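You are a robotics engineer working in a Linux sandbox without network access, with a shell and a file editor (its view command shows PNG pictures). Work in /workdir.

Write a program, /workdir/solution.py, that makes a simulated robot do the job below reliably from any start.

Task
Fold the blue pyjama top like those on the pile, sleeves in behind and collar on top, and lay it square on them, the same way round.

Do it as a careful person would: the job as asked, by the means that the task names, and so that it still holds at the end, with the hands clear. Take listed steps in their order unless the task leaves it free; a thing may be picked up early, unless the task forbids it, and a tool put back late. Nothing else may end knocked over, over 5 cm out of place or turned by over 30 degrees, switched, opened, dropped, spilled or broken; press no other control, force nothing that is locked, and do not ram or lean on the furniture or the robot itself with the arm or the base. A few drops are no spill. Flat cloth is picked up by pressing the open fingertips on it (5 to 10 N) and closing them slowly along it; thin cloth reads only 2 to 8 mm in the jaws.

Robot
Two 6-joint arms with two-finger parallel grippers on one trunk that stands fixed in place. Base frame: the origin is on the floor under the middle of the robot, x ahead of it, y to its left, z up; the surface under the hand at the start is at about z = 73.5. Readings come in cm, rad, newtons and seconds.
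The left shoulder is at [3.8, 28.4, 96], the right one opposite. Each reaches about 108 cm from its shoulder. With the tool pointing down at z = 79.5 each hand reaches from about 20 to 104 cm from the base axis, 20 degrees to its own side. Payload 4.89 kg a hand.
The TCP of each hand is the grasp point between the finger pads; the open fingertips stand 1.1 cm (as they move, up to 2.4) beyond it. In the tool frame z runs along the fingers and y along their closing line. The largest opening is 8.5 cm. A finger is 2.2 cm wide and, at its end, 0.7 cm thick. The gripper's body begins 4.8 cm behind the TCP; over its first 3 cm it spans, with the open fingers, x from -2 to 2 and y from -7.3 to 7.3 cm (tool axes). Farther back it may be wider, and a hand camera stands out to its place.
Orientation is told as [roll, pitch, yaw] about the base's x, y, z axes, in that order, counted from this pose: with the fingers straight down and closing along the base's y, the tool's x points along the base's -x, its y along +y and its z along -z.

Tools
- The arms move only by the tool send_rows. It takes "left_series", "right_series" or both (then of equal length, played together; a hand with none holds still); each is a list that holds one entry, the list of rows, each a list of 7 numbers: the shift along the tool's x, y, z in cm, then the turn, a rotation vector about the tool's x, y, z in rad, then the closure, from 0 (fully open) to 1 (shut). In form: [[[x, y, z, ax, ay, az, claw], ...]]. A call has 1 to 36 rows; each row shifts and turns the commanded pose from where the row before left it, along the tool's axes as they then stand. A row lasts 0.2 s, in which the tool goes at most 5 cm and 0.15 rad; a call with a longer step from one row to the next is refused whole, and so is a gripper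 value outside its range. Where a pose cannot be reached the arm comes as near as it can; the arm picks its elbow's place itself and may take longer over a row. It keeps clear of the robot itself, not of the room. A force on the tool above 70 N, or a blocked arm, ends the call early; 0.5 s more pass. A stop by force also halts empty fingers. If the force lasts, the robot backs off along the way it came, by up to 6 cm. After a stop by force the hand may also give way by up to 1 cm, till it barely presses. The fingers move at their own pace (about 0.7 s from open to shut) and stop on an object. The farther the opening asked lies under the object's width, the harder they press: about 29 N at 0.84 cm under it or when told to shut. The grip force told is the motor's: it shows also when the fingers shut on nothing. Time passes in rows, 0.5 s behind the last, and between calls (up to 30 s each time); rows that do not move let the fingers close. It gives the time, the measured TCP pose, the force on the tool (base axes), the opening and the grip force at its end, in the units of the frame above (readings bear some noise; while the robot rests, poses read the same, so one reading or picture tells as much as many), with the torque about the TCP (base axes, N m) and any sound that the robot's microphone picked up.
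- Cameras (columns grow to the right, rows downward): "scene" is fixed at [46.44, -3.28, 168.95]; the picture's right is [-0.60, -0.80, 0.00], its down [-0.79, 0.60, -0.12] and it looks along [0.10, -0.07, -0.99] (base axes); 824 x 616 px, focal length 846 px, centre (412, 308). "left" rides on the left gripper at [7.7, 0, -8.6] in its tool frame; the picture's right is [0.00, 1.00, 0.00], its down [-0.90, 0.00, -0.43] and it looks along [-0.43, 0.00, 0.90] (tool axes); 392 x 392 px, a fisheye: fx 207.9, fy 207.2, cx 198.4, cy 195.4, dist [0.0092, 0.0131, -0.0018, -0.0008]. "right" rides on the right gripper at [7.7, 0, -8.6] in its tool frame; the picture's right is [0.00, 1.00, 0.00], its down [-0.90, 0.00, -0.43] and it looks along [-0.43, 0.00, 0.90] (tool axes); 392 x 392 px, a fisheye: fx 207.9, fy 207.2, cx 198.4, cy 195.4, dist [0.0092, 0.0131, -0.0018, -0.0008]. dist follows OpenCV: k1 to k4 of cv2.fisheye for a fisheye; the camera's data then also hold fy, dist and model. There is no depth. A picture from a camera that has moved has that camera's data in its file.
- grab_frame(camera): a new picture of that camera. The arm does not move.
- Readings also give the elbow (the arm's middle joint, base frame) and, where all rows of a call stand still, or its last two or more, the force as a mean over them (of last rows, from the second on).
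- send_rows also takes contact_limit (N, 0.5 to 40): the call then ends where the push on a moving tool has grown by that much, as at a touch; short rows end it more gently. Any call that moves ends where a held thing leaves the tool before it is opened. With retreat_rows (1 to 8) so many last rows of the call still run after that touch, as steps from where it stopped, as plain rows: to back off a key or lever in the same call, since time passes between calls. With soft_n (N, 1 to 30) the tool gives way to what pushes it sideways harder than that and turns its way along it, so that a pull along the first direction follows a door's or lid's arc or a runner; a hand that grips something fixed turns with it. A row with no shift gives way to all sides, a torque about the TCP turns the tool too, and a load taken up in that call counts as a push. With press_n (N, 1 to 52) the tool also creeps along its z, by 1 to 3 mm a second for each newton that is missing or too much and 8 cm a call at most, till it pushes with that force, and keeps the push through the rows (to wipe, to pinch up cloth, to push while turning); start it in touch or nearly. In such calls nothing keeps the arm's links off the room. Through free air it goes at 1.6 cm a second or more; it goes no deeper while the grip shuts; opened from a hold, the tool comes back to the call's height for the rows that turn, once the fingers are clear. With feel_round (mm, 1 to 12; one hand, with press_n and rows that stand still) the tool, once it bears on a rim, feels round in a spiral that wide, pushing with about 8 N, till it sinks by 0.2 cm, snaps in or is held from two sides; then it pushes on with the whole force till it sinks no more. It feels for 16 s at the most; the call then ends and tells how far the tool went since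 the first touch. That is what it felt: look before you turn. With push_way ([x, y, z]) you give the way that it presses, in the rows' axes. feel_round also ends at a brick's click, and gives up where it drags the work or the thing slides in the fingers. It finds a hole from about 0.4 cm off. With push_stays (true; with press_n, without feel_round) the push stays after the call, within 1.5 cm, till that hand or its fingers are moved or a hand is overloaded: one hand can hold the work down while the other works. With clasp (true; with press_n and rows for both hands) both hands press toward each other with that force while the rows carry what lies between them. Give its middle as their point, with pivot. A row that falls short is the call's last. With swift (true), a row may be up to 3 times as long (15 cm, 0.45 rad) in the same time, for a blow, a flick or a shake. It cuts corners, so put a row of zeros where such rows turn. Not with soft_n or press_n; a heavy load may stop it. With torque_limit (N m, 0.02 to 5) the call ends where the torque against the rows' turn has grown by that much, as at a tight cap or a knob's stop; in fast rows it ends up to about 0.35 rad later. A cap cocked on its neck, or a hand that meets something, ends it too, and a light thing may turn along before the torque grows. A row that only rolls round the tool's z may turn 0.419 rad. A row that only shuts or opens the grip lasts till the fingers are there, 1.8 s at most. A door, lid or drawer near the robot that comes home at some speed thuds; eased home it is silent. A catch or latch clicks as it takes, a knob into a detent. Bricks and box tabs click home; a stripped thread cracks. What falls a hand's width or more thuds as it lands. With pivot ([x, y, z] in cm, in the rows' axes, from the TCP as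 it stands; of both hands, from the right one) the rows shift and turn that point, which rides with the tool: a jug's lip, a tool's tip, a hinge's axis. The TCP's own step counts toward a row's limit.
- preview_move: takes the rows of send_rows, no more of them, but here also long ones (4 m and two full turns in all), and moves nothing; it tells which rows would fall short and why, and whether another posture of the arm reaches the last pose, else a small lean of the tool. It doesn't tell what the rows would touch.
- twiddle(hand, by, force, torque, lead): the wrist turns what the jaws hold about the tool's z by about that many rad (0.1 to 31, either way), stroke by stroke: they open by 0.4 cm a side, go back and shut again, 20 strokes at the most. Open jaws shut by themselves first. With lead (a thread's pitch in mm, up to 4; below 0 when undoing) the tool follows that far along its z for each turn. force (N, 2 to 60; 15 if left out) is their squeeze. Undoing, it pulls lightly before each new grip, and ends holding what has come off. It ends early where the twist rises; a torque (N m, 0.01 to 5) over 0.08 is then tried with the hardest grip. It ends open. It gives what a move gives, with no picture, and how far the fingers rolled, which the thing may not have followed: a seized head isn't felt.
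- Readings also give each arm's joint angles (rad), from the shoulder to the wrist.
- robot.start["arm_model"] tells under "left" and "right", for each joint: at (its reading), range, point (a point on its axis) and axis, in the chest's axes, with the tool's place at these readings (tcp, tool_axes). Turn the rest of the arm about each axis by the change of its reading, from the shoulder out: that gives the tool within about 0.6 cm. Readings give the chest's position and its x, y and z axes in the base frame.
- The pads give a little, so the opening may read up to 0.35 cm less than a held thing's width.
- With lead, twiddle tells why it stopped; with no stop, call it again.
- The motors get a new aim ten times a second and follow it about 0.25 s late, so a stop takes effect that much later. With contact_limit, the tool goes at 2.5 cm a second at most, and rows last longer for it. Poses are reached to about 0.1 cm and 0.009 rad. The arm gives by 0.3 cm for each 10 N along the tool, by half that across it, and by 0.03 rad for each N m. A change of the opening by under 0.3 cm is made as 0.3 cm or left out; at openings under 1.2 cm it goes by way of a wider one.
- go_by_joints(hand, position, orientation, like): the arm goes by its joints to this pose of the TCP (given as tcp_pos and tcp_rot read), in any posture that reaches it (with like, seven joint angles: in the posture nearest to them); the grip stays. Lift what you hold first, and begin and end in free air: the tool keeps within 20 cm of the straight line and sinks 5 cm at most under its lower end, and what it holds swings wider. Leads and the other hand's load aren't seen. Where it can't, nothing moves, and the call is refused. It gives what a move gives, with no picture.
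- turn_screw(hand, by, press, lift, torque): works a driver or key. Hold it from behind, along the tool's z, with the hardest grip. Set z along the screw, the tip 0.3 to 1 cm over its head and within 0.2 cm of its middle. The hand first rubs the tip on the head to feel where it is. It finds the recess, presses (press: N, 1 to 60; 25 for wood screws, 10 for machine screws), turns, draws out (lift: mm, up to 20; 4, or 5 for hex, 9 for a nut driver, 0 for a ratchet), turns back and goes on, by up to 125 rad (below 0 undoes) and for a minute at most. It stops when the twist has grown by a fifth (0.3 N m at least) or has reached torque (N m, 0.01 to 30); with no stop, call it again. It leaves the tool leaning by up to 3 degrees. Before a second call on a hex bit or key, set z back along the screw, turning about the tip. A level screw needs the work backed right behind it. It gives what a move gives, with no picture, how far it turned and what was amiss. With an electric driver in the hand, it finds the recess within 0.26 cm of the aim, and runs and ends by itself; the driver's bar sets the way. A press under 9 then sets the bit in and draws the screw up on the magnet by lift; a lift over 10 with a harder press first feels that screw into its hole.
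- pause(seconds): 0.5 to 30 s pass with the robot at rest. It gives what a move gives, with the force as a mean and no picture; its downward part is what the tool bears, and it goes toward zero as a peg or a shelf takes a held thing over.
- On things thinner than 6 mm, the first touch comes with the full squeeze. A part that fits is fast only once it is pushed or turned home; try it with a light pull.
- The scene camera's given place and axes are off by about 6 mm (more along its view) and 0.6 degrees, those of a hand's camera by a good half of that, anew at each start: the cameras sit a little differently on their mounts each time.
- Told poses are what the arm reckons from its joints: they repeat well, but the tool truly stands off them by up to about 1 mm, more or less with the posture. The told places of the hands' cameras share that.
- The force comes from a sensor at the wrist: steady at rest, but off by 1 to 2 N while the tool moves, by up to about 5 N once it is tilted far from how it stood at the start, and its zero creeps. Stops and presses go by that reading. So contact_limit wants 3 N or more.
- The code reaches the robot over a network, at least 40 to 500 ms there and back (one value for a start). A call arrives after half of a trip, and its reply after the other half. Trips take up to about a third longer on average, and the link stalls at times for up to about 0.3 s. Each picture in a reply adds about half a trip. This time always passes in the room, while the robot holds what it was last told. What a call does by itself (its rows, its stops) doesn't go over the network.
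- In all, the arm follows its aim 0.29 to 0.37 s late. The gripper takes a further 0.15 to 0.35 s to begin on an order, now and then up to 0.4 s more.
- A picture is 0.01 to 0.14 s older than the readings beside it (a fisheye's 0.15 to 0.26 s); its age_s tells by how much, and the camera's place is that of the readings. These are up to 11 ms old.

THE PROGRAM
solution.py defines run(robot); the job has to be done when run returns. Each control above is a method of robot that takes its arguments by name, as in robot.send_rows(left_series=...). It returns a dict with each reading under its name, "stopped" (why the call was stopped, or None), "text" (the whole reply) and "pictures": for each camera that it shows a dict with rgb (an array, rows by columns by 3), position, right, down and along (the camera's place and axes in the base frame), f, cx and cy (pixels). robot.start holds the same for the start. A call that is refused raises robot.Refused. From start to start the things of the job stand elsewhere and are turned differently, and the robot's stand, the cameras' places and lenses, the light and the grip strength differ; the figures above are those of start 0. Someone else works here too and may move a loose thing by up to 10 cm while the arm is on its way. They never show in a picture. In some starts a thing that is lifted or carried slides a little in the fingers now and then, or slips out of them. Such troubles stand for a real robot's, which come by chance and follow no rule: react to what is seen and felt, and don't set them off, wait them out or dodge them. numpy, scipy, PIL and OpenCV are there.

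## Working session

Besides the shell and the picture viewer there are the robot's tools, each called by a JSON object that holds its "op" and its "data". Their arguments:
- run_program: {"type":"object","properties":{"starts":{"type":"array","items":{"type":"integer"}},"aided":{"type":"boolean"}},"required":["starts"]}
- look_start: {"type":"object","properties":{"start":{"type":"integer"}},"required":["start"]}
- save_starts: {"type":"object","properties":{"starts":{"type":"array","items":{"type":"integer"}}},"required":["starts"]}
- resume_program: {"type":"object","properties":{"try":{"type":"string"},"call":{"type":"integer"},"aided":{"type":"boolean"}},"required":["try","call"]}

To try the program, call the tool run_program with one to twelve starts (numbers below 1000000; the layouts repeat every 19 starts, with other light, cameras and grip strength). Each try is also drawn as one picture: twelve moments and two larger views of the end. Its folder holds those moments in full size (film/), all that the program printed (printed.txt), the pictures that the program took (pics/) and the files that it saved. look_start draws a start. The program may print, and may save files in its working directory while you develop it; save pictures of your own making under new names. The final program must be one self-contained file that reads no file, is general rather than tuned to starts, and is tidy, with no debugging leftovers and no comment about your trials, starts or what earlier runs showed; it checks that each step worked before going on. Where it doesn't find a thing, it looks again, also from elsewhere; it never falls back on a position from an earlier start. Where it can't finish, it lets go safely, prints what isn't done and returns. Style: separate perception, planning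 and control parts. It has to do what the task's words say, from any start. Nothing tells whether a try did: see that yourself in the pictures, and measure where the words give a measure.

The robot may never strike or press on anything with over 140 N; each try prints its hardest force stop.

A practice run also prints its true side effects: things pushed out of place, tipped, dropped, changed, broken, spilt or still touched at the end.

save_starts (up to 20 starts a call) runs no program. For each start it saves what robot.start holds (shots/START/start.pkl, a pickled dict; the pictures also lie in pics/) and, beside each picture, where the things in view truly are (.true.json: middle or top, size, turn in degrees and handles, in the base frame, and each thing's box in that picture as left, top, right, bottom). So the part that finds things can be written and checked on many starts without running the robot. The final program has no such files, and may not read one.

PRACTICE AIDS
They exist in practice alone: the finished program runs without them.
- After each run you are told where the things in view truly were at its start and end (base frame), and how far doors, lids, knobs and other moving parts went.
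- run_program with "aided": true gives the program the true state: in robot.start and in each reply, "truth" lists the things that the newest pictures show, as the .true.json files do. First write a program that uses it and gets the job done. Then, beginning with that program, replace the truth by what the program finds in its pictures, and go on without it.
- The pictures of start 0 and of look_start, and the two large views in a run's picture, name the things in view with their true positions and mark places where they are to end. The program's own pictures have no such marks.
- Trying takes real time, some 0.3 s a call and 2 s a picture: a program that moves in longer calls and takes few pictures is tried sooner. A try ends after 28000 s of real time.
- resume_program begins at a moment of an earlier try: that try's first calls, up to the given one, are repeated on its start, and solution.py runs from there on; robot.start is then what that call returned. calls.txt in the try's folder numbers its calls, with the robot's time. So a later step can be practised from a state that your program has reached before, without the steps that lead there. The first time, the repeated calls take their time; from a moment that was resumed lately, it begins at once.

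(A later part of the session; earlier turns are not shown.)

View /workdir/v/a.jpg

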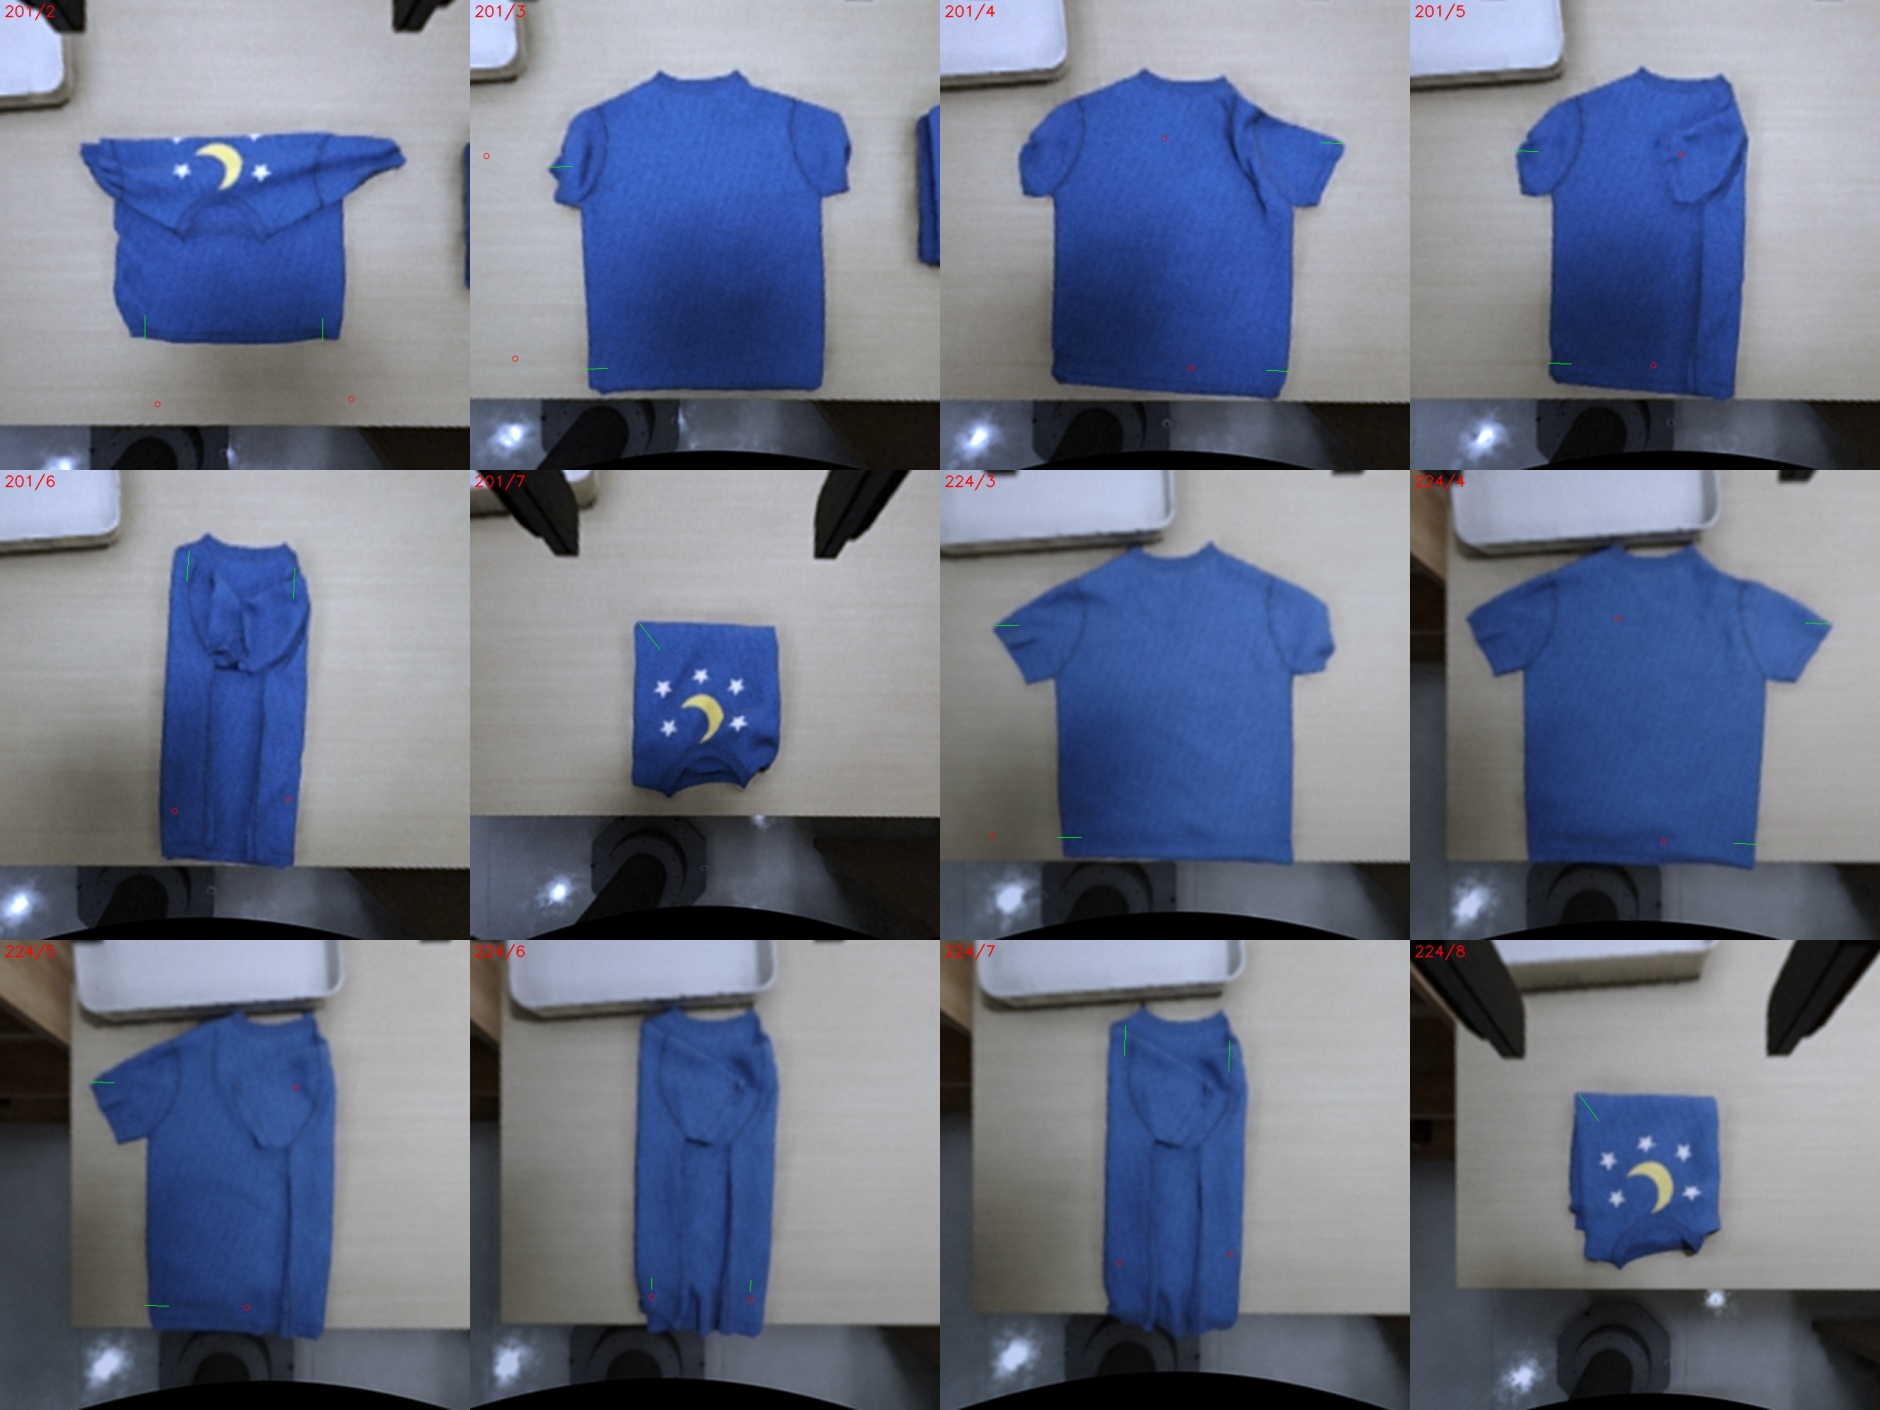

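```bash
cd /workdir/dev; cat c_plan.py
```

```text
# --------------------------------------------------------------------------- planning

class Grip:
    """A pinch: the fingers stand `opening` apart round `spot` and close along `closing`.

    The hand follows by `sweep` while they close, so that the finger ahead can stay where it is.
    """

    def __init__(self, spot, closing, opening=3.2, sweep=0.0, lean=UPRIGHT, height=0.0):
        self.spot, self.closing = np.array(spot[:2], float), unit(closing)
        self.opening, self.sweep, self.lean, self.height = opening, sweep, np.array(lean, float), height
        self.held = self.spot + self.closing * sweep

    def twisted(self, angle):
        return Grip(self.spot, direction(heading(self.closing) + angle), self.opening, self.sweep, self.lean, self.height)

    def way_point(self):
        return self.held, TOUCH_Z + 0.2 + self.height, 0.0, self.lean


class Stroke:
    """A grip and the way points after it: (xy, z, turn since the pinch, the lean that suits the cloth best)."""

    def __init__(self, grip, way):
        self.grip, self.way = grip, way


def shortage(room):
    """A cost that is nil with 3 cm of room or more, and steep with none."""
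    return 0.04 * excess(3.0 - room) ** 2 + 30.0 * excess(0.5 - room)


class Room:
    """Checks poses against the arms' reach, each other and the furniture, and picks hands and leans."""

    LEANS = np.array([[0.0, 0.0]] + [r * direction(a) for r, n in ((0.25, 8), (0.5, 12), (0.75, 12))
                                     for a in np.arange(n) * 2 * np.pi / n])
    TILTS = np.array([0.0, 0.15, -0.15, 0.3, -0.3, 0.45, -0.45, 0.6, -0.6])
    TRUNK = Block(Frame((-20, 0), (1, 0)).rectangle(37, 42), 80.0)

    def __init__(self, start):
        self.arms = {hand: ArmModel(start, hand) for hand in HANDS}
        self.table, self.things, self.surroundings, self.pile = None, [], [], None

    def furnish(self, table):
        """Takes note of the things on the table, and keeps off what may stand behind it and beside its far half."""
        self.table = table
        self.things = [Block(polygon, TABLE_Z + 4.8) for polygon in table.things]
        behind = Frame((table.far + 1, 0), (1, 0)).rectangle(50, 400)
        beside = Frame((table.near + 35, table.left + 52), (1, 0)).rectangle(100, 100)
        self.surroundings = [Block(behind, 300.0), Block(beside, TABLE_Z + 40)]

    def _free(self, hand, poses):
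        room, tails, heads = links = self.arms[hand].links(poses)
        points = tails[:, :, None] + (heads - tails)[:, :, None] * np.linspace(0, 1, 5)[:, None]
        over_table = np.delete(points[..., 2].min(2) - TABLE_Z - ArmModel.RADII, ArmModel.FINGERS, axis=1)
        room = np.minimum(room, over_table.min(1) - 1.0)
        for block in [self.TRUNK] + self.things + self.surroundings + ([self.pile.block] if self.pile else []):
            room = np.minimum(room, (block.gap(points).min(2) - ArmModel.RADII).min(1))
        return room, links

    def margin(self, paths):
        """The least room, in cm, along both hands' lists of poses; below 0 the move cannot be made."""
        rows = densify(paths, step=4.0, turn=0.25)
        (a, one), (b, two) = (self._free(hand, rows[hand]) for hand in HANDS)
        return float(min(a.min(), b.min(), link_gap(one, two).min() - 2.5))

    def fits(self, hand, wish):
        return self._free(hand, wish)[0][0] > 0.5

    def eased(self, hand, wish):
        """The pose itself, or the one with the nearest lean that leaves the arm room."""
        poses = np.array([wish] + [changed(wish, lean=lean) for lean in self.LEANS])
        return poses[np.argmin(((poses - wish) ** 2).sum(1) + shortage(self._free(hand, poses)[0]))]

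    def viewpoint(self, hand, spot, height, yaw=0.0, slant=0.0):
        """A pose within reach from which the hand's camera looks down on `spot`, or at it from one side."""
        base = self.arms[hand].base[:2]
        out = spot + 0.12 * height * direction(yaw) - base
        lean = min(0.4, excess(np.linalg.norm(out) - 74.0) / 35)
        place = base + unit(out) * np.clip(np.linalg.norm(out), 34.0, 74.0 + 22 * lean)
        aside = perp(unit(out))
        return self.eased(hand, pose(place + height * np.sin(slant) * aside, TABLE_Z + height * np.cos(slant), yaw,
                                     slant * aside - lean * unit(out), JAW))

    def _options(self, hand, grip, point, yaw, pinching):
        """The poses that may serve at one way point, with their costs and the arm's links."""
        xy, z, turn, wish = point
        leans = np.vstack([wish, self.LEANS])
        if pinching:
            leans = np.outer(self.TILTS, perp(grip.closing)) + np.clip(wish @ grip.closing, -0.1, 0.1) * grip.closing
        poses = np.array([pose(xy, z, yaw + turn, lean, pinching * (grip.opening + 2 * grip.sweep)) for lean in leans])
        if z < TABLE_Z + 11:
            slant = np.linalg.norm(leans, axis=1)
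            poses[:, :2] += TIP * np.sinc(slant / np.pi)[:, None] * leans
            poses[:, 2] -= TIP * (1 - np.cos(slant)) - 0.9 * np.sin(slant)
        room, links = self._free(hand, poses)
        cost = ((leans - wish) ** 2).sum(1) + shortage(room)
        best = np.argsort(cost)[:16]
        return poses[best], cost[best], [part[best] for part in links]

    def _cheapest(self, options):
        """The best leans along the way, given both hands' options at each way point, by dynamic programming."""
        total, trails, before = None, None, None
        for (lp, lc, ll), (rp, rc, rl) in zip(options["left"], options["right"]):
            i, j = np.indices((len(lp), len(rp))).reshape(2, -1)
            cost = lc[i] + rc[j] + shortage(link_gap([a[i] for a in ll], [a[j] for a in rl]) - 2.5)
            leans = np.hstack([lp[i, 4:6], rp[j, 4:6]])
            if total is None:
                total, trails = cost, [[pair] for pair in zip(lp[i], rp[j])]
            else:
                steps = total + 0.5 * ((leans[:, None] - before) ** 2).sum(-1)
                total = cost + steps.min(1)
                trails = [trails[k] + [pair] for k, pair in zip(steps.argmin(1), zip(lp[i], rp[j]))]
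            before = leans
        trail = trails[int(total.argmin())]
        return float(total.min()), {hand: [pair[k] for pair in trail] for k, hand in enumerate(HANDS)}

    def _choices(self, hand, stroke, twists):
        """The few cheapest ways for one hand to do a stroke, each as (grip, options at the way points)."""
        found = []
        for twist in twists:
            grip = stroke.grip.twisted(twist)
            for yaw in heading(grip.closing) + np.pi * (np.arange(-2, 2) + 0.5):
                way = [self._options(hand, grip, point, yaw, i == 0)
                       for i, point in enumerate([grip.way_point()] + stroke.way)]
                found.append((sum(options[1][0] for options in way) + abs(twist), grip, way))
        found.sort(key=lambda choice: choice[0])
        return [choice[1:] for choice in found[:1 + min(len(twists), 3)] if choice[0] < 30]

    def _best(self, strokes, twists):
        count = 1 + len(strokes[0].way)
        idle = {hand: [(PARKED[hand][None], np.zeros(1), self.arms[hand].links(PARKED[hand]))] * count for hand in HANDS}
        best, plan = np.inf, None
        for order in itertools.permutations(HANDS, len(strokes)):
            for choice in itertools.product(*(self._choices(hand, stroke, twists) for hand, stroke in zip(order, strokes))):
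                cost, paths = self._cheapest({**idle, **{hand: way for hand, (_, way) in zip(order, choice)}})
                cost += 0.01 * sum(abs(path[0][3]) for path in paths.values())
                cost += sum(distance(grip.closing, stroke.grip.closing) for (grip, _), stroke in zip(choice, strokes))
                if cost < best and self.margin({hand: path[:1] + path for hand, path in paths.items()}) > 0:
                    best, plan = cost, {hand: (grip, paths[hand]) for hand, (grip, _) in zip(order, choice)}
        print("PLAN twists %d cost %.2f" % (len(twists), best) + ("/%.1f" % max(min(distance(g.closing, s.grip.closing) for s in strokes) for g, _ in plan.values()) if plan and len(twists) > 1 else ""))  #DEV
        return best, plan

    def assign(self, strokes):
        """Returns {hand: (grip, poses)} for one or two strokes at once, or None; cramped grips are turned."""
        found = self._best(strokes, [0.0])
        if found[0] > 6.0:
            found = min(found, self._best(strokes, [0.0, 0.45, -0.45, 0.9, -0.9]), key=lambda f: f[0])
        return found[1]

    def strain(self, points):
        """For each hand, a rough cost of working at these points, too near to its shoulder or too far."""
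        spans = np.array([np.linalg.norm(points - self.arms[hand].base[:2], axis=-1) for hand in HANDS])
        return 0.04 * excess(33.0 - spans) ** 2 + 0.025 * excess(spans - 81.0) ** 2 + 0.1 * excess(spans - 86.0) ** 2

    def clearance(self, xy):
        """How far this place is from the nearest thing on the table."""
        return min([block.beside(xy) for block in self.things] + [np.inf])

    def crowding(self, points, wish):
        """A cost for cloth at these points coming nearer than `wish` to the things on the table."""
        return sum(excess(wish - block.beside(points).min()) ** 2 for block in self.things)

    def unfitness(self, frame, pairs, clearance=5.0):
        """A cost for the top lying flat in this frame, with both hands at work at each pair of its places."""
        cloth = frame.at(*rim(PATTERN).T)
        strain = self.strain(frame.at(*np.moveaxis(np.array(pairs, float), -1, 0)))
        return (np.minimum(strain[0, :, 0] + strain[1, :, 1], strain[0, :, 1] + strain[1, :, 0]).sum()
                + 2.0 * self.crowding(cloth, 0.3) + 0.03 * self.crowding(cloth, 4.5)
                + 0.5 * excess(clearance - self.pile.block.beside(cloth).min()) ** 2
                + excess(max(self.table.near + 0.5, 23.0) - cloth[:, 0].min()) ** 2
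                + excess(cloth[:, 1].max() + 1.0 - self.table.left) ** 2)


def beside(frame, aside, ahead=0.0):
    return Frame(frame.at(ahead, -aside), frame.up)


def landings(room, site):
    """Where the top may first be laid flat: well on the table, and right of the site so that a sleeve can roll out."""
    ahead = np.clip(room.table.near + 1.0 - site.origin[0], 0.0, 1.0)
    frames = [beside(site, aside, ahead) for aside in (12.0, 9.0, 6.5)]
    return [frame for frame in frames[:-1] if room.pile.block.beside(frame.at(*rim(PATTERN).T)).min() > 0] + frames[-1:]


def choose_site(room):
    """The frame in which the top is to lie while it is folded: clear of all else and within both hands' reach."""
    left, right, hem = [(3, 14), (32, 22)], [(3, -14), (32, -22)], [(2, 13), (2, -13)]
    folds = [left, right, [(40, 7.5), (40, -7.5)], [(1, 7.5), (1, -7.5)]]

    def cost(site):
        return (room.unfitness(site, folds) + room.unfitness(beside(site, 12.0), [left, hem, [(33, 20), (33, -20)]], 0.0)
                + 0.3 * room.crowding(site.at(41.0, np.array([7.5, -7.5])), 3.5)
                + 0.5 * excess(room.arms["right"].base[1] + 4.0 - site.at(*right[0])[1]) ** 2
                + 0.004 * excess(46.0 - abs(site.at(10.0)[1] - room.pile.centre[1])) ** 2
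                + 0.03 * excess(room.table.near + 6.0 - site.origin[0]) ** 2 + 4.0 * (heading(site.up) + 0.05) ** 2)

    return min((Frame((room.table.near + back, y), direction(angle)) for angle in (-0.3, -0.2, -0.1, 0.0, 0.1)
                for back in np.arange(-1.0, 15.0) for y in np.arange(-30.0, 15.0, 2.0)), key=cost)


def stages(room, site, up):
    """Frames to lay a top in whose collar points along `up`: landing and site, or a stage on the turn toward them."""
    turn = wrap(heading(site.up) - heading(up))
    if abs(turn) < 1.7:
        yield from landings(room, site) + [site]
    middles = [site.at(22.0) + (x, y) for x in (-4, 0, 4) for y in range(-12, 25, 4)]
    for part in (1.55, 1.2) if abs(turn) > 1.7 else (abs(turn) / 2,):
        ups = [direction(heading(up) + way * part) for way in (1, -1) if way * turn > 0 or abs(turn) > 2.8]
        frames = [Frame(middle - 22.0 * way, way) for middle in middles for way in ups]
        yield min(frames, key=lambda frame: room.unfitness(frame, [[(2, 13), (2, -13)], [(44, 13), (44, -13)]])
                  + room.crowding(frame.at(0.0, np.array([13.0, -13.0])), 7.0))


def laying(grips, frame, first, last, drop, widths, squared=False):
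    """Strokes that hang the cloth up between two grips at one station and lay it down toward another.

    The first grip ends on the frame's left; `widths` are the hands' distances as it hangs and as it is laid. With
    `squared` the fingers are turned to close along the way; else they turn with the line between them.
    """
    start, end, across = frame.at(first), frame.at(last), frame.across
    way, middle, between = unit(end - start), (grips[0].held + grips[1].held) / 2, grips[0].held - grips[1].held
    swing = wrap(heading(across) - heading(between))
    strokes = []
    for grip, side in zip(grips, (1, -1)):
        hung, out = np.outer(widths, side * across / 2)
        half = side * direction(heading(between) + swing / 2) * (np.linalg.norm(between) + widths[0]) / 4
        turn = wrap(2 * (heading(way) - heading(grip.closing))) / 2 if squared else swing
        lean = way * (0.0 if squared else 0.3)
        strokes.append(Stroke(grip, [
            (grip.held + 0.15 * (start - middle), TOUCH_Z + 8, 0.0, grip.lean),
            ((middle + start) / 2 + half, TOUCH_Z + 0.7 * drop, turn / 2, UPRIGHT),
            (start - 2 * way + hung, TOUCH_Z + drop + 3, turn, UPRIGHT),
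            (start + 3 * way + out, TOUCH_Z + drop - 3, turn, UPRIGHT),
            ((start + end) / 2 + out, TOUCH_Z + 0.42 * drop, turn, 0.6 * lean),
            (end - 5 * way + out, TOUCH_Z + 2.8, turn, lean),
            (end + out, TOUCH_Z + 0.8, turn, lean)]))
    return strokes


def loose_grip(shape, corner):
    """A grip at a loose corner, with the wrist leaning off the heap."""
    _, spot, closing, _ = corner
    return Grip(spot, closing, opening=3.6, lean=0.25 * perp(closing) * np.sign(perp(closing) @ (spot - shape.centre)))


def edge_grip(edge, inward, depth, opening=3.2, height=0.0):
    """A grip whose inner finger stays `depth` from the edge, while the outer one brings the edge up to it."""
    return Grip(edge + (depth - opening / 2) * inward, inward, opening, opening / 2, -0.09 * inward, height)


def heap_stretch(shape, pair, site, shift):
    """Strokes that hang a heap up by a pair of its corners and lay it down away from the robot."""
    grips = sorted((loose_grip(shape, corner) for corner in pair), key=lambda grip: -grip.spot @ site.across)
    apart = distance(grips[0].held, grips[1].held)
    return laying(grips, site, 2 + shift, 35 + shift, 33, (np.clip(apart, 20.0, 36.0), 41.0), squared=True)


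def hem_lift(hem, turn_over, frame):
    """Strokes that hang the top up by the corners of its hem and lay it down in the frame, shoulders first."""
    axes, left, right = hem
    grips = [Grip(corner + 0.9 * axes.up - side * 1.7 * axes.across, axes.up) for corner, side in ((left, 1), (right, -1))]
    return laying(grips[::-1] if turn_over else grips, frame, 42, 1.9, 40, (26.5, 26.5))


def fetch(grip, site):
    """A stroke that lifts the top clear of what it lies on and lays it down across the site."""
    start, end = site.at(20.0, -14.0), site.at(20.0, 18.0)
    return Stroke(grip, [(grip.held, TOUCH_Z + 15, 0.0, UPRIGHT), (0.7 * grip.held + 0.3 * start, TOUCH_Z + 42, 0.0, UPRIGHT),
                         (start, TOUCH_Z + 40, 0.0, UPRIGHT), (end, TOUCH_Z + 2, 0.0, UPRIGHT)])


def arc(start, end, heights, lean, arch, count, drift=UPRIGHT):
    """Way points of a fold: over an arch, as high as that share of its half span, while the wrist leans ahead."""
    rise = max(arch * distance(start, end) / 2, 2.5)
    return [((start + end) / 2 + (start - end) / 2 * np.cos(np.pi * u) + drift * min(1.0, 2 * u),
             TOUCH_Z + np.interp(u, (0, 1), heights) + rise * np.sin(np.pi * u), 0.0, unit(end - start) * lean * u)
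            for u in np.arange(1, count + 1) / count]


def side_stations(table, shape, frame, side):
    """Where one side is taken: near the hem, but over the table, and at the tip of the sleeve."""
    return [max(3.0, table.near + 2.3 - frame.origin[0]), shape.sleeve_tip(frame, side)[0] + 0.3]


def side_grips(shape, frame, side, stations):
    return [edge_grip(shape.edge(frame.at(station), side * frame.across), -side * frame.across, 2.5) for station in stations]


def side_draw(top, side, stations, frame):
    """Strokes that draw the flat top by one side into the frame, which rolls the other sleeve out from under it."""
    strokes = []
    for grip in side_grips(top.shape, top.frame, side, stations):
        end = frame.at(*top.frame.of(grip.held) + (0.8 + excess(TOP_LENGTH - top.length), 0.0))
        strokes.append(Stroke(grip, [(0.8 * grip.held + 0.2 * end, TOUCH_Z + 1.5, 0.0, grip.lean),
                                     (end, TOUCH_Z + 0.9, 0.0, 3 * grip.lean)]))
    return strokes


def sleeve_lift(top, side):
    """A stroke that lifts one shoulder till its sleeve hangs free, and lays it inward so that the sleeve trails out."""
    frame, inward = top.frame, -side * top.frame.across
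    grip = edge_grip(top.shape.edge(frame.at(top.length - 12.0, side * 14.0), frame.up), -frame.up, 1.8)
    return Stroke(grip, [(grip.held + inward, TOUCH_Z + 10.5, 0.0, UPRIGHT),
                         (grip.held + 7.0 * inward, TOUCH_Z + 1.5, 0.0, UPRIGHT)])


def side_fold(shape, frame, side, width, stations):
    """Strokes that turn one side in, at these stations, so that it ends half of `width` from the middle line."""
    insets = (1.1, 0.0) if side > 0 else (0.7, -0.3)   # at hem and sleeve: the hem end is to hide under the shoulders
    strokes = []
    for grip in side_grips(shape, frame, side, stations):
        along, across = frame.of(grip.held)
        line = width / 2 - np.interp(along, (3, 32), insets)
        strokes.append(Stroke(grip, arc(grip.held, frame.at(along, side * 2 * line - across), (0.3, 0.9), 0.6, 0.8, 4)))
    return strokes


def shoulders(strip):
    return np.array([strip.shape.edge(strip.frame.at(strip.length / 2, side * (strip.width / 2 - 2.0)), strip.frame.up)
                     for side in (1, -1)])


def cramp(room, strip):
    """How much room the fingers lack between the strip's shoulders and the things behind them."""
    return max([1.5 - block.beside(shoulders(strip)).min() for block in room.things] + [0.0])


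def slide_back(room, strip):
    """Strokes that press on both sides of the strip's hem end and slide it till the shoulders have room."""
    frame, by = strip.frame, min(cramp(room, strip) + 0.6, 4.0)
    station = max(6.0, room.table.near + 3.0 + by - frame.origin[0])
    grips = [Grip(frame.at(station, side * (strip.width / 2 - 2.4)), -frame.up, 1.5, by) for side in (1, -1)]
    return [Stroke(grip, [(grip.held, TOUCH_Z + 4, 0.0, UPRIGHT)]) for grip in grips]


def collar_fold(room, strip, length):
    """Strokes that bring the shoulders over the hem and leave a packet of that length.

    The fingers stand close to the edge, since a longer end beyond them would stay turned back. Where the hem lies
    near the robot or the table's edge, the lifted shoulders first draw the strip away from there.
    """
    frame, strokes = strip.frame, []
    corner, base = frame.at(strip.length - TOP_LENGTH, 2.0 - strip.width / 2), room.arms["right"].base
    arm_room = base[0] + np.sqrt(excess(32.0 ** 2 - (corner[1] - base[1]) ** 2))
    drawn = excess(max(room.table.near + 6.8, 31.8, arm_room) - corner[0])
    inset = min(cramp(room, strip), 1.0)
    for side, edge in zip((1, -1), shoulders(strip)):
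        grip = edge_grip(edge, -frame.up, 5.0 + inset, 4.1, height=0.2)
        along, across = frame.of(grip.held)
        start, end = frame.at(np.array([along, 2 * (strip.length - length) - along - 2.6]) + drawn, across)
        lift = [(place, TOUCH_Z + 10, 0.0, UPRIGHT) for place in (grip.held, start)]
        strokes.append(Stroke(grip, lift + arc(start, end, (0.5, 1.8), 0.7, 0.6, 6, (0.4 * side - 0.3) * frame.across)[1:]))
    print("INSET", round(inset, 1), "drawn %.1f" % drawn)  #DEV
    return strokes


def corner_grip(frame, corner, middle, height):
    """A grip across a corner of a folded top."""
    return Grip(frame.at(*corner), frame.at(middle) - frame.at(*corner), opening=4.5, height=height)


def nudges(packet, frame, goal, pile):
    """Short pulls on the pile, each taking one corner of the packet to its place, the most helpful first."""
    options = []
    for corner in itertools.product((1.6, packet.length - 5.5), np.array([1, -1]) * (packet.width / 2 - 2.0)):
        grip = corner_grip(frame, corner, packet.length / 2, pile.top - TABLE_Z + 0.3)
        gathered = grip.spot - 1.4 * grip.closing
        pull = goal.at(*corner) - gathered
        pull -= excess(pull @ grip.closing) * grip.closing
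        turn = pull @ perp(-grip.closing) / 12.0
        up, z = direction(heading(frame.up) + turn), TOUCH_Z + grip.height + 1.0
        miss = packet.miss(Frame(Frame(gathered + pull, up).at(*np.negative(corner)), up), goal)
        options.append((miss, Stroke(grip, [(grip.spot, z + 0.5, 0.0, UPRIGHT),
                                            (grip.spot + pull - 0.1 * grip.closing, z, turn, UPRIGHT)])))
    print("NUDGE", [(round(m, 1), frame.of(s.grip.spot), goal.of(s.way[-1][0]) - goal.of(s.grip.spot)) for m, s in options])  #DEV
    return [[stroke] for miss, stroke in sorted(options, key=lambda option: option[0]) if miss < packet.miss(frame, goal)]


class Tow:
    """Ways to draw a folded top by a corner of its fold from the table onto the pile.

    It follows the hand like a trailer, the more closely the higher the corner is held.
    """

    GATHER = np.array([1.0, 0.5])   # how far the fingers stop short, for what the pinch has drawn together
    SHEAR = 1.2                     # how far the printed layer shifts toward the held side on the way
    RAISED = 10.5                   # how high over the pile the corner is held, so that the packet does not push it

    def __init__(self, room, packet, goal):
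        self.room, self.packet, self.goal = room, packet, goal
        self.corner = np.array([1.6, 2.0 - packet.width / 2])
        self.lever = heading(self.corner - (0.8 * packet.length, 0.205 * packet.width))
        self.first, self.last = (heading(frame.up) + self.lever for frame in (packet.frame, goal))

    def _track(self, veer, lead_in, lead_out, straight, trim=0.0):
        """The hand's places, heights and ways along a Bezier curve and a line, and the packet's headings."""
        pile, last = self.room.pile, direction(self.last + trim)
        start, end = self.packet.frame.at(*self.corner), self.goal.at(*self.corner + self.GATHER)
        knots = [start, start + lead_in * direction(self.first + veer),
                 end - (straight + lead_out) * last, end - straight * last]
        u = np.linspace(0, 1, 41)[:, None]
        curve = np.vstack([np.hstack([(1 - u) ** 3, 3 * u * (1 - u) ** 2, 3 * u ** 2 * (1 - u), u ** 3]) @ knots, end])
        run = np.r_[0, np.cumsum(np.linalg.norm(np.diff(curve, axis=0), axis=1))]
        to_go = np.linspace(run[-1], 0, int(run[-1]) + 2)
        places = np.column_stack([np.interp(run[-1] - to_go, run, column) for column in curve.T])
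        raised = np.maximum(np.interp(pile.block.beside(places), (4, 12), (1, 0)), np.interp(to_go, (42, 52), (1, 0)))
        heights = np.interp(raised, (0, 1), (TOUCH_Z + 1.5, pile.top + TIP + self.RAISED))
        heights = np.minimum(heights, pile.top + TIP + 1.2 + 0.62 * to_go)
        ways, headings = np.arctan2(*np.gradient(places, axis=0).T[::-1]), [self.first]
        for way, bar in zip(ways[1:], np.interp((heights - TOUCH_Z) ** 2, (0, 215), (21.0, 8.0))):
            headings.append(headings[-1] + np.sin(way - headings[-1]) / bar)
        return places, heights, ways, np.array(headings)

    def _trimmed(self, shape):
        """The track with its last line turned by as much as the packet would lag at the end."""
        return self._track(*shape, trim=wrap(self.last - self._track(*shape)[3][-1]))

    def _cost(self, places, heights, ways, headings):
        """Sharp turns buckle the packet; it should run straight as it climbs the pile, and touch nothing else."""
        room, packet = self.room, self.packet
        outline = rim(Frame((0, 0), (1, 0)).rectangle(packet.length, packet.width), 3) - self.corner
        up = direction(headings - self.lever).T[:, None]
        cloth = places[:, None] + outline[:, :1] * up + outline[:, 1:] * up[..., ::-1] * (-1, 1)
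        skew = np.abs(wrap(ways - headings))
        early = room.pile.block.beside(cloth[heights < TOUCH_Z + 6].reshape(-1, 2)).min(initial=9.0)
        span = np.linalg.norm(places - room.arms["right"].base[:2], axis=1)
        return (2.0 * (excess(skew - 0.85) ** 2).sum() + 0.05 * (skew ** 2).sum() + 4.0 * (skew[-30:] ** 2).sum()
                + 0.02 * (excess(span - 86.0) ** 2 + excess(33.0 - span) ** 2).sum()
                + room.crowding(cloth, 1.0) + room.crowding(places, 5.0) + 0.3 * excess(1.5 - early) ** 2
                + excess(cloth[..., 0].max() + 2.0 - room.table.far) ** 2 + 0.01 * len(places))

    def climbs(self):
        """The best few strokes. The wrist leans ahead, but less so beside a thing, which the fingers' links would brush."""
        shapes = itertools.product((0.0, -0.3, -0.6, -0.9, -1.2), (12, 22, 34, 46), (8, 14, 22, 32), (20, 26, 32, 40))
        grip = corner_grip(self.packet.frame, self.corner, self.packet.length / 2, 0.3)
        for track in sorted(map(self._trimmed, shapes), key=lambda track: self._cost(*track))[:12]:
            places, heights, _, headings = track
            print("TOW cost %.2f n %d" % (self._cost(*track), len(places)), np.degrees(wrap(headings[::-1][0:56:7] - self.last)), "lever %.1f" % np.degrees(wrap(self.lever + np.pi)), "trim %.1f" % np.degrees(wrap(track[2][-1] - self.last)))  #DEV
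            self.dev = track; pickle.dump((track, self.first, self.last, self.lever, self.room.pile.plan), open("tow.pkl", "wb"))  #DEV
            picks = np.linspace(0, len(places) - 1, len(places) // 6 + 2).astype(int)[1:]
            leans = np.interp([self.room.clearance(places[i]) for i in picks], (7.0, 11.0), (0.25, 0.6))
            yield [Stroke(grip, [(places[i], heights[i], headings[i] - self.first, lean * direction(headings[i]))
                                 for i, lean in zip(picks, leans)])]
```

```bash
cd /workdir/dev; sed -n '/^def extents/,$p' b_see.py | head -420; grep -n "def extents" -A12 a_geom.py; cat fin.sh mk.sh ed.py
```

```text
def extents(points, stations, axis):
    """How far the points reach on the other axis, at each station along this one."""
    slices = [points[np.abs(points[:, axis] - station) < 0.3, 1 - axis] for station in stations]
    return np.array([(s.min(), s.max()) if len(s) else (0.0, 0.0) for s in slices])


class TopView:
    """A picture redrawn as seen from straight above, true to scale at the height z, with the table a neutral grey."""

    GREY = 160.0

    def __init__(self, camera, z, jaws_open=True):
        self.camera, self.z = camera, z
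        uv = camera.project(np.dstack([GRID, np.full(GRID_SHAPE, z)])).astype(np.float32)
        u, v = uv[..., 0], uv[..., 1]
        height, width = camera.rgb.shape[:2]
        off_u, off_v = np.moveaxis((uv - camera.centre) / camera.focal, -1, 0)
        clear_of_fingers = (off_v < 0.13) | (jaws_open & (np.abs(off_u) < 0.28) & (off_v < 0.55))
        self.seen = (u > 1) & (v > 1) & (u < width - 2) & (v < height - 2)
        self.seen &= (np.hypot(off_u, off_v) < 1.03) & clear_of_fingers
        self.image = cv2.remap(camera.rgb, u, v, cv2.INTER_CUBIC).astype(np.float32)
        self._find_cloth(0.12, 0.06)
        self.around = grown(self.cloth, 9) & ~grown(self.cloth, 3) & self.seen
        if self.around.any():
            self.image *= self.GREY / np.maximum(np.median(self.image[self.around], axis=0), 20)
            self._find_cloth(0.30, 0.19)

    def _find_cloth(self, over_red, over_green):
        r, g, b = np.moveaxis(cv2.GaussianBlur(self.image, (0, 0), 0.8), -1, 0)
        self.light = (r + g + b) / 3
        self.blue = self.seen & (b - r > over_red * (b + r) + 4) & (b - g > over_green * (b + g))
        cloth = opened(self.blue, 0.2)
        creases = grown(grown(cloth, 1.0), -1.0) & (self.light < 0.4 * self.GREY)
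        self.cloth = ndimage.binary_fill_holes(cloth | creases)

    def shapes(self, within=True):
        return [Shape(mask, self) for mask in blobs(self.cloth & within, 90)]

    def surface(self):
        """The bare table round the cloth in view, and how much paler than that each place is."""
        logs = np.log(cv2.GaussianBlur(self.image, (0, 0), 2.5).clip(0) + 4)
        tint = logs - logs.mean(-1, keepdims=True)
        slope = np.sqrt(sum((d ** 2).sum(-1) for d in np.gradient(logs, CELL, axis=(0, 1))))
        usable = self.seen & self.around.any()
        even = opened(usable & (slope < 0.07) & (np.linalg.norm(tint, axis=-1) < 0.11), 1.0)
        bare = max(blobs(even, 100) or [even], key=lambda part: (part & self.around).sum())
        return bare, (tint[..., 2] - tint[..., 0]) * (usable & (self.light > 0.6 * self.GREY) & ~grown(self.cloth, 2))


class Shape:
    """The outline of a piece of cloth, and the print that shows on it."""

    def __init__(self, mask, view):
        self.mask, self.area, self.z = mask, area(mask), view.z
        self.points = GRID[mask]
        self.centre = self.points.mean(0)
        contours = cv2.findContours(mask.astype(np.uint8), cv2.RETR_EXTERNAL, cv2.CHAIN_APPROX_NONE)[0]
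        self.outline = to_xy(max(contours, key=len)[:, 0, ::-1])
        self.whole = not (grown(mask, 0.6) & ~view.seen).any()
        printed = grown(mask, -0.6) & ~view.blue & (view.light > 1.15 * np.median(view.light[mask]))
        self.marks = [GRID[part] for part in blobs(printed, 0.6)]

    def mark_places(self):
        return np.array([mark.mean(0) for mark in self.marks])

    def print_area(self):
        return sum(len(mark) for mark in self.marks) * CELL ** 2

    def covers(self, xy):
        cells = np.moveaxis(to_cells(xy), -1, 0)
        return ndimage.map_coordinates(self.mask.astype(np.uint8), cells, order=0) > 0

    def farthest(self, way):
        return self.outline[np.argmax(self.outline @ way)]

    def edge(self, start, way):
        """The last point of the cloth on the line from `start` along `way`."""
        line = start + np.arange(0, 45, CELL / 2)[:, None] * way
        inside = np.flatnonzero(self.covers(line))
        if not len(inside):
            raise Spoilt("the cloth does not lie where its edge should be")
        return line[inside[-1]]

    def sleeve_tip(self, frame, side):
        """The outermost point on that side of the upper half, in the frame's own measures."""
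        local = frame.of(self.outline)
        upper = local[local[:, 0] > 0.55 * local[:, 0].max()]
        return upper[np.argmax(upper @ [0.3, side])]

    def corners(self):
        """The outward corners, each with the ways along its two sides."""
        line = ndimage.gaussian_filter1d(self.outline, 1.5, axis=0, mode="wrap")
        if cv2.contourArea(line.astype(np.float32), True) < 0:
            line = line[::-1]
        back, on = line - np.roll(line, 9, axis=0), np.roll(line, -9, axis=0) - line
        turn = wrap(np.arctan2(on[:, 1], on[:, 0]) - np.arctan2(back[:, 1], back[:, 0]))
        peaks = np.flatnonzero((turn > 0.6) & (turn == ndimage.maximum_filter1d(turn, 13, mode="wrap")))
        return [(line[i], unit(line[(i + 22) % len(line)] - line[i]), unit(line[i - 22] - line[i])) for i in peaks]


class Garment:
    """A top's axes and measures, flat or folded. The origin is the middle of its lower edge."""

    def __init__(self, shape, up, straight):
        """`straight` tells how far up from the lower edge its two sides run parallel."""
        self.shape, self.frame = shape, Frame(shape.centre, up)
        stations = np.arange(2.5, straight, 1.0)
        for _ in range(3):
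            self.frame = Frame(self.frame.at(np.percentile(self.frame.of(shape.points)[:, 0], 1.0)), self.frame.up)
            slope, offset = np.polyfit(stations, self.sides(stations).mean(1), 1)
            self.frame = Frame(self.frame.at(0.0, offset), self.frame.up + slope * self.frame.across)
        self.width = float(np.median(np.ptp(self.sides(stations), axis=1)))
        columns = extents(self.frame.of(shape.points), np.linspace(-0.33, 0.33, 9) * self.width, 1)
        self.frame = Frame(self.frame.at(np.median(columns[:, 0])), self.frame.up)
        self.length = float(self.frame.of(shape.points)[:, 0].max())

    def sides(self, stations):
        """Where its right and its left edge lie at each station."""
        return extents(self.frame.of(self.shape.points), stations, 0)

    def flatness(self):
        """How much of the flat pattern it shares, from 0 to 1."""
        pattern = filled(self.frame.at(PATTERN[:, 0] + self.length - TOP_LENGTH, PATTERN[:, 1]))
        return area(pattern & self.shape.mask) / area(pattern | self.shape.mask)

    def face_up(self):
        return len(self.shape.marks) >= (4 if self.length > 0.85 * TOP_LENGTH else 6)

    def sleeve_out(self, side):
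        """Whether that sleeve does not lie under the body. The left one, by which it is drawn, may be a little gathered."""
        return side * self.shape.sleeve_tip(self.frame, side)[1] > PATTERN[:, 1].max() - (4.0 if side > 0 else 2.0)


class Table:
    """The edges of the table and the ground plans of the things on it."""

    def __init__(self, cameras):
        bare = np.any([TopView(camera, TABLE_Z).surface()[0] for camera in cameras], axis=0)
        if area(bare) < 2500:
            raise Missed("the table was not found")
        self.near, self.far = self._limits(bare, 0, 90)
        self.right, self.left = self._limits(bare, 1, 65)
        views = [view for view in (TopView(camera, TABLE_Z + 2.5) for camera in cameras) if view.cloth.any()]
        remoteness = [np.where(view.seen, np.linalg.norm(GRID - view.camera.pos[:2], axis=-1), 1e3) for view in views]
        paleness = np.choose(np.argmin(remoteness, axis=0), [view.surface()[1] for view in views])
        parts = blobs(opened(paleness > 0.1, 0.6) & self.top(-2.0) & ~bare, 60)
        self.dev = [(area(part), np.median(paleness[part]), self._contrast(paleness, part)) for part in parts]  #DEV
        self.things = [self._ground_plan(part) for part in parts if self._contrast(paleness, part) > 0.08]

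    def _contrast(self, paleness, part):
        """How much paler the part is than the table next to it; a mere sheen fades out slowly."""
        return np.median(paleness[part]) - np.median(paleness[grown(part, 3.0) & self.top(-2.0) & ~part])

    @staticmethod
    def _limits(bare, axis, percent):
        lines = [np.flatnonzero(line) for line in (bare.T if axis == 0 else bare)]
        ends = np.array([(line[0], line[-1]) for line in lines if len(line) > 100]) * CELL + GRID_ORIGIN[axis]
        return float(np.percentile(ends[:, 0], 35)) - 1.0, float(np.percentile(ends[:, 1], percent)) + 1.0

    def _ground_plan(self, part):
        """The rectangle round a thing, along those of its sides that lie well inside the table."""
        down, right = np.gradient(ndimage.gaussian_filter(ndimage.binary_fill_holes(part).astype(float), 5))
        frame = Frame((0, 0), direction(np.angle(((down + 1j * right)[self.top(-6.0)] ** 4).sum()) / 4))
        low, high = np.percentile(frame.of(GRID[part]), (0.1, 99.9), axis=0) + [[-0.5], [0.5]]
        return Frame(frame.at(low[0], (low[1] + high[1]) / 2), frame.up).rectangle(*(high - low))

    def top(self, margin):
        low, high = np.array([self.near, self.right]) - margin, np.array([self.far, self.left]) + margin
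        return ((GRID > low) & (GRID < high)).all(-1)


class Pile:
    """The pile of folded tops: its size, and its axes with the origin in the middle and `up` toward the collars."""

    ROUNDING = 0.75     # the rounded, shaded rim that does not show from above

    def __init__(self, shape, top):
        self.top, self.shape = top, shape
        outline = Garment(shape, collar_way(shape), 16.0)
        self.length, self.width = outline.length + 2 * self.ROUNDING, outline.width + 2 * self.ROUNDING
        self.centre = outline.frame.at(outline.length / 2 + 0.3)
        self.frame = Frame(self.centre, outline.frame.up)
        self.plan = Frame(self.frame.at(-self.length / 2), self.frame.up).rectangle(self.length, self.width)
        self.block = Block(self.plan, top - 1.5)

    def hidden(self, view):
        """The part of a top view that the pile takes up."""
        top = view.camera.on_plane(view.camera.project(np.column_stack([self.plan, np.full(4, self.top)])), view.z)
        return grown(filled(hull(np.vstack([self.plan, top[:, :2]]))), 1.2)

    def overhang(self, shape):
        """How far the shape reaches out over any of the pile's edges."""
        return float(self.block.beside(shape.outline).max())


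class Packet(Garment):
    """The folded top, with the places of its print by which it can be found again on the pile."""

    def __init__(self, shape, up):
        super().__init__(shape, up, 16.0)
        self.marks = self.frame.of(shape.mark_places()) if shape.marks else np.zeros((0, 2))

    def faults(self, pile):
        """What keeps it from being a neat match of those on the pile."""
        if len(self.marks) < 5 or self.shape.print_area() < 0.8 * pile.shape.print_area():
            return ["its front is not all on top"]
        along, across = self.frame.of(self.shape.outline).T
        checks = {"it is not as long as the others": abs(self.length - pile.length - 0.6) > 2.3,
                  "it is not as wide as the others": abs(self.width - pile.width) > 2.1,
                  "something sticks out": max(np.abs(across).max() - self.width / 2, -along.min()) > 1.4,
                  "its collar is not in the middle": abs(self.marks[1:, 1].mean()) > 2.0}
        return [fault for fault, found in checks.items() if found]

    def found_in(self, shape, near):
        """Its frame now, from the whole print in that shape whose moon lies nearest to `near`, or None."""
        places = shape.mark_places()
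        moons = [place for place, mark in zip(places, shape.marks) if len(mark) > 0.6 * len(self.shape.marks[0])]
        stars = self.marks[1:] - self.marks[0]
        for moon in sorted(moons, key=lambda place: distance(place, near)):
            gaps = [np.linalg.norm(Frame(moon, direction(angle)).at(*stars.T)[:, None] - places, axis=-1)
                    for angle in np.arange(72) * np.pi / 36]
            best = min(gaps, key=lambda gap: np.minimum(gap.min(1), 2.5).sum())
            matched = best.min(1) < 1.8
            if matched.sum() >= 4:
                own = np.vstack([self.marks[0], self.marks[1:][matched]])
                seen = np.vstack([moon, places[best.argmin(1)][matched]])
                turn = np.angle(np.vdot((own - own.mean(0)) @ (1, 1j), (seen - seen.mean(0)) @ (1, 1j)))
                return Frame(Frame(seen.mean(0), direction(turn)).at(*-own.mean(0)), direction(turn))
        return None

    def miss(self, frame, goal):
        """How far, at the most, its edges lie from where they should."""
        here, there = (goal.of(axes.rectangle(self.length, self.width)) for axes in (frame, goal))
        return float(np.abs(here - there).max())


def collar_way(shape):
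    """The side of a folded top on which the stars leave the moon open."""
    moon = np.array(cv2.minEnclosingCircle(shape.marks[0].astype(np.float32))[0])
    box = bounding_box(shape.outline)
    sides = [unit(side) for side in box - np.roll(box, 1, axis=0)]
    return max(sides, key=lambda side: side @ (moon - shape.mark_places()[1:].mean(0)))


def squareness(shape):
    return shape.area / cv2.contourArea(bounding_box(shape.outline).astype(np.float32))


def looks_folded(shape):
    return shape.whole and len(shape.marks) >= 4 and squareness(shape) > 0.8 and 250 < shape.area < 650


def triangulate(cameras, shapes, z):
    """From views of one print out of several sides and heights: the camera's errors and the print's height."""
    first = shapes[0].mark_places()
    pixels = []
    for camera, shape in zip(cameras, shapes):
        places = shape.mark_places()
        places = places[np.linalg.norm(first[:, None] - places, axis=-1).argmin(1)]
        pixels.append(camera.project(np.column_stack([places, np.full(len(places), z)])))
    likely = np.array([0.25, 0.25, 0.25, 0.006, 0.006, 0.006, 0.02])

    def misfit(guess):
        places = np.array([Camera(c.data, guess[:7] * likely).on_plane(p, guess[7])[:, :2] for c, p in zip(cameras, pixels)])
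        return np.r_[(places - np.median(places, axis=0)).ravel() / 0.05, guess[:7]]

    best = optimize.least_squares(misfit, np.r_[np.zeros(7), z], loss="soft_l1").x
    return best[:7] * likely, float(best[7])


def loose_corners(shape):
    """Places beside the corners of crumpled cloth where both fingertips bear on it.

    Each is given as (corner, spot, closing way, worth). Cuffs and hem corners lie far out and carry no print.
    """
    bulk = opened(shape.mask, 4.5)
    out = ndimage.distance_transform_edt(~bulk) * CELL if bulk.any() else np.full(GRID_SHAPE, 5.0)
    found = []
    for corner, on, back in shape.corners():
        options = []
        for way, inward in ((on, perp(on)), (back, -perp(back))):
            spot = corner + 3.1 * way + 1.3 * inward
            fingers = spot + np.outer([-1.6, 1.6], way)
            free = np.minimum(out[tuple(np.round(to_cells(fingers)).astype(int).T)], 5.0)
            printed = any(np.linalg.norm(mark - spot, axis=1).min() < 4.0 for mark in shape.marks)
            options.append((corner, spot, way, float(np.where(shape.covers(fingers), free, -3.0).mean()) - 8.0 * printed))
        found.append(max(options, key=lambda option: option[3]))
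    return found


def outermost_pairs(shape, last_held):
    """Pairs of loose corners, those that lie far apart and far out first, but not the pair last held."""
    def worth(pair):
        again = all(any(distance(corner[0], place) < 8.0 for corner in pair) for place in last_held)
        return distance(pair[0][0], pair[1][0]) + pair[0][3] + pair[1][3] - 40.0 * (again and len(last_held) == 2)

    pairs = itertools.combinations(loose_corners(shape), 2)
    return sorted((pair for pair in pairs if distance(pair[0][1], pair[1][1]) > 12.0), key=worth, reverse=True)


def find_hem(shape, expected=None):
    """The frame at the straight, square end of the body and its two corners (left first), or None."""
    best, found = 0.86, None
    for angle in np.arange(36) * np.pi / 18:
        up = direction(angle)
        left, right = (shape.farthest(side * perp(up) - up) for side in (1, -1))
        width = distance(left, right)
        if not BODY_WIDTH - 5 < width < BODY_WIDTH + 3:
            continue
        frame = Frame((left + right) / 2, -perp(left - right))
        along, across = frame.of(shape.points).T
        inside = ((along > 0) & (along < 12) & (np.abs(across) < width / 2)).sum() * CELL ** 2
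        outside = (along < 12).sum() * CELL ** 2 - inside
        score = inside / (12 * width + outside)
        if expected is not None and frame.up @ expected > 0.85:
            score += 0.08
        if score > best:
            best, found = score, (frame, left, right)
    return found


def followed(frame, before, now, side):
    """The frame, moved as the top's edge on that side has moved from one outline to the next."""
    stations, (old, new) = np.arange(6.0, 22.0), (frame.of(shape.points) for shape in (before, now))
    shifts = (extents(new, stations, 0) - extents(old, stations, 0))[:, (side + 1) // 2]
    slope, offset = np.polyfit(stations, shifts, 1)
    return Frame(frame.at(new[:, 0].max() - old[:, 0].max(), offset), frame.up + slope * frame.across)


def has_moved(shape, view, spot):
    """Whether a fresh view shows other cloth round `spot` than the shape had there."""
    ring = spot + 4.5 * np.array([direction(a) for a in np.arange(12) * np.pi / 6])
    window = filled(ring) & view.seen
    return area(window & opened(view.cloth ^ shape.mask, 0.6)) > 0.3 * area(window)
#!/bin/bash
cd /workdir/dev; cat a_geom.py b_see.py c_plan.py d_ctl.py e_job.py | grep -v '#DEV' > /workdir/solution.py; python3 -m py_compile /workdir/solution.py && echo built final
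python3 -m pyflakes /workdir/solution.py 2>/dev/null; awk 'length>128' /workdir/solution.py | wc -l; wc -l /workdir/solution.py
#!/bin/bash
cd /workdir/dev; cat "$@" > /workdir/solution.py; python3 -m py_compile /workdir/solution.py && echo built
def sub(f,a,b,n=1):
    s=open(f).read(); assert s.count(a)>=1,(f,a); s=s.replace(a,b) if n==0 else s.replace(a,b,n); open(f,'w').write(s)
def cut(f,a,b,new):
    s=open(f).read(); i=s.index(a); j=s.index(b,i) if b else len(s); open(f,'w').write(s[:i]+new+s[j:])
```

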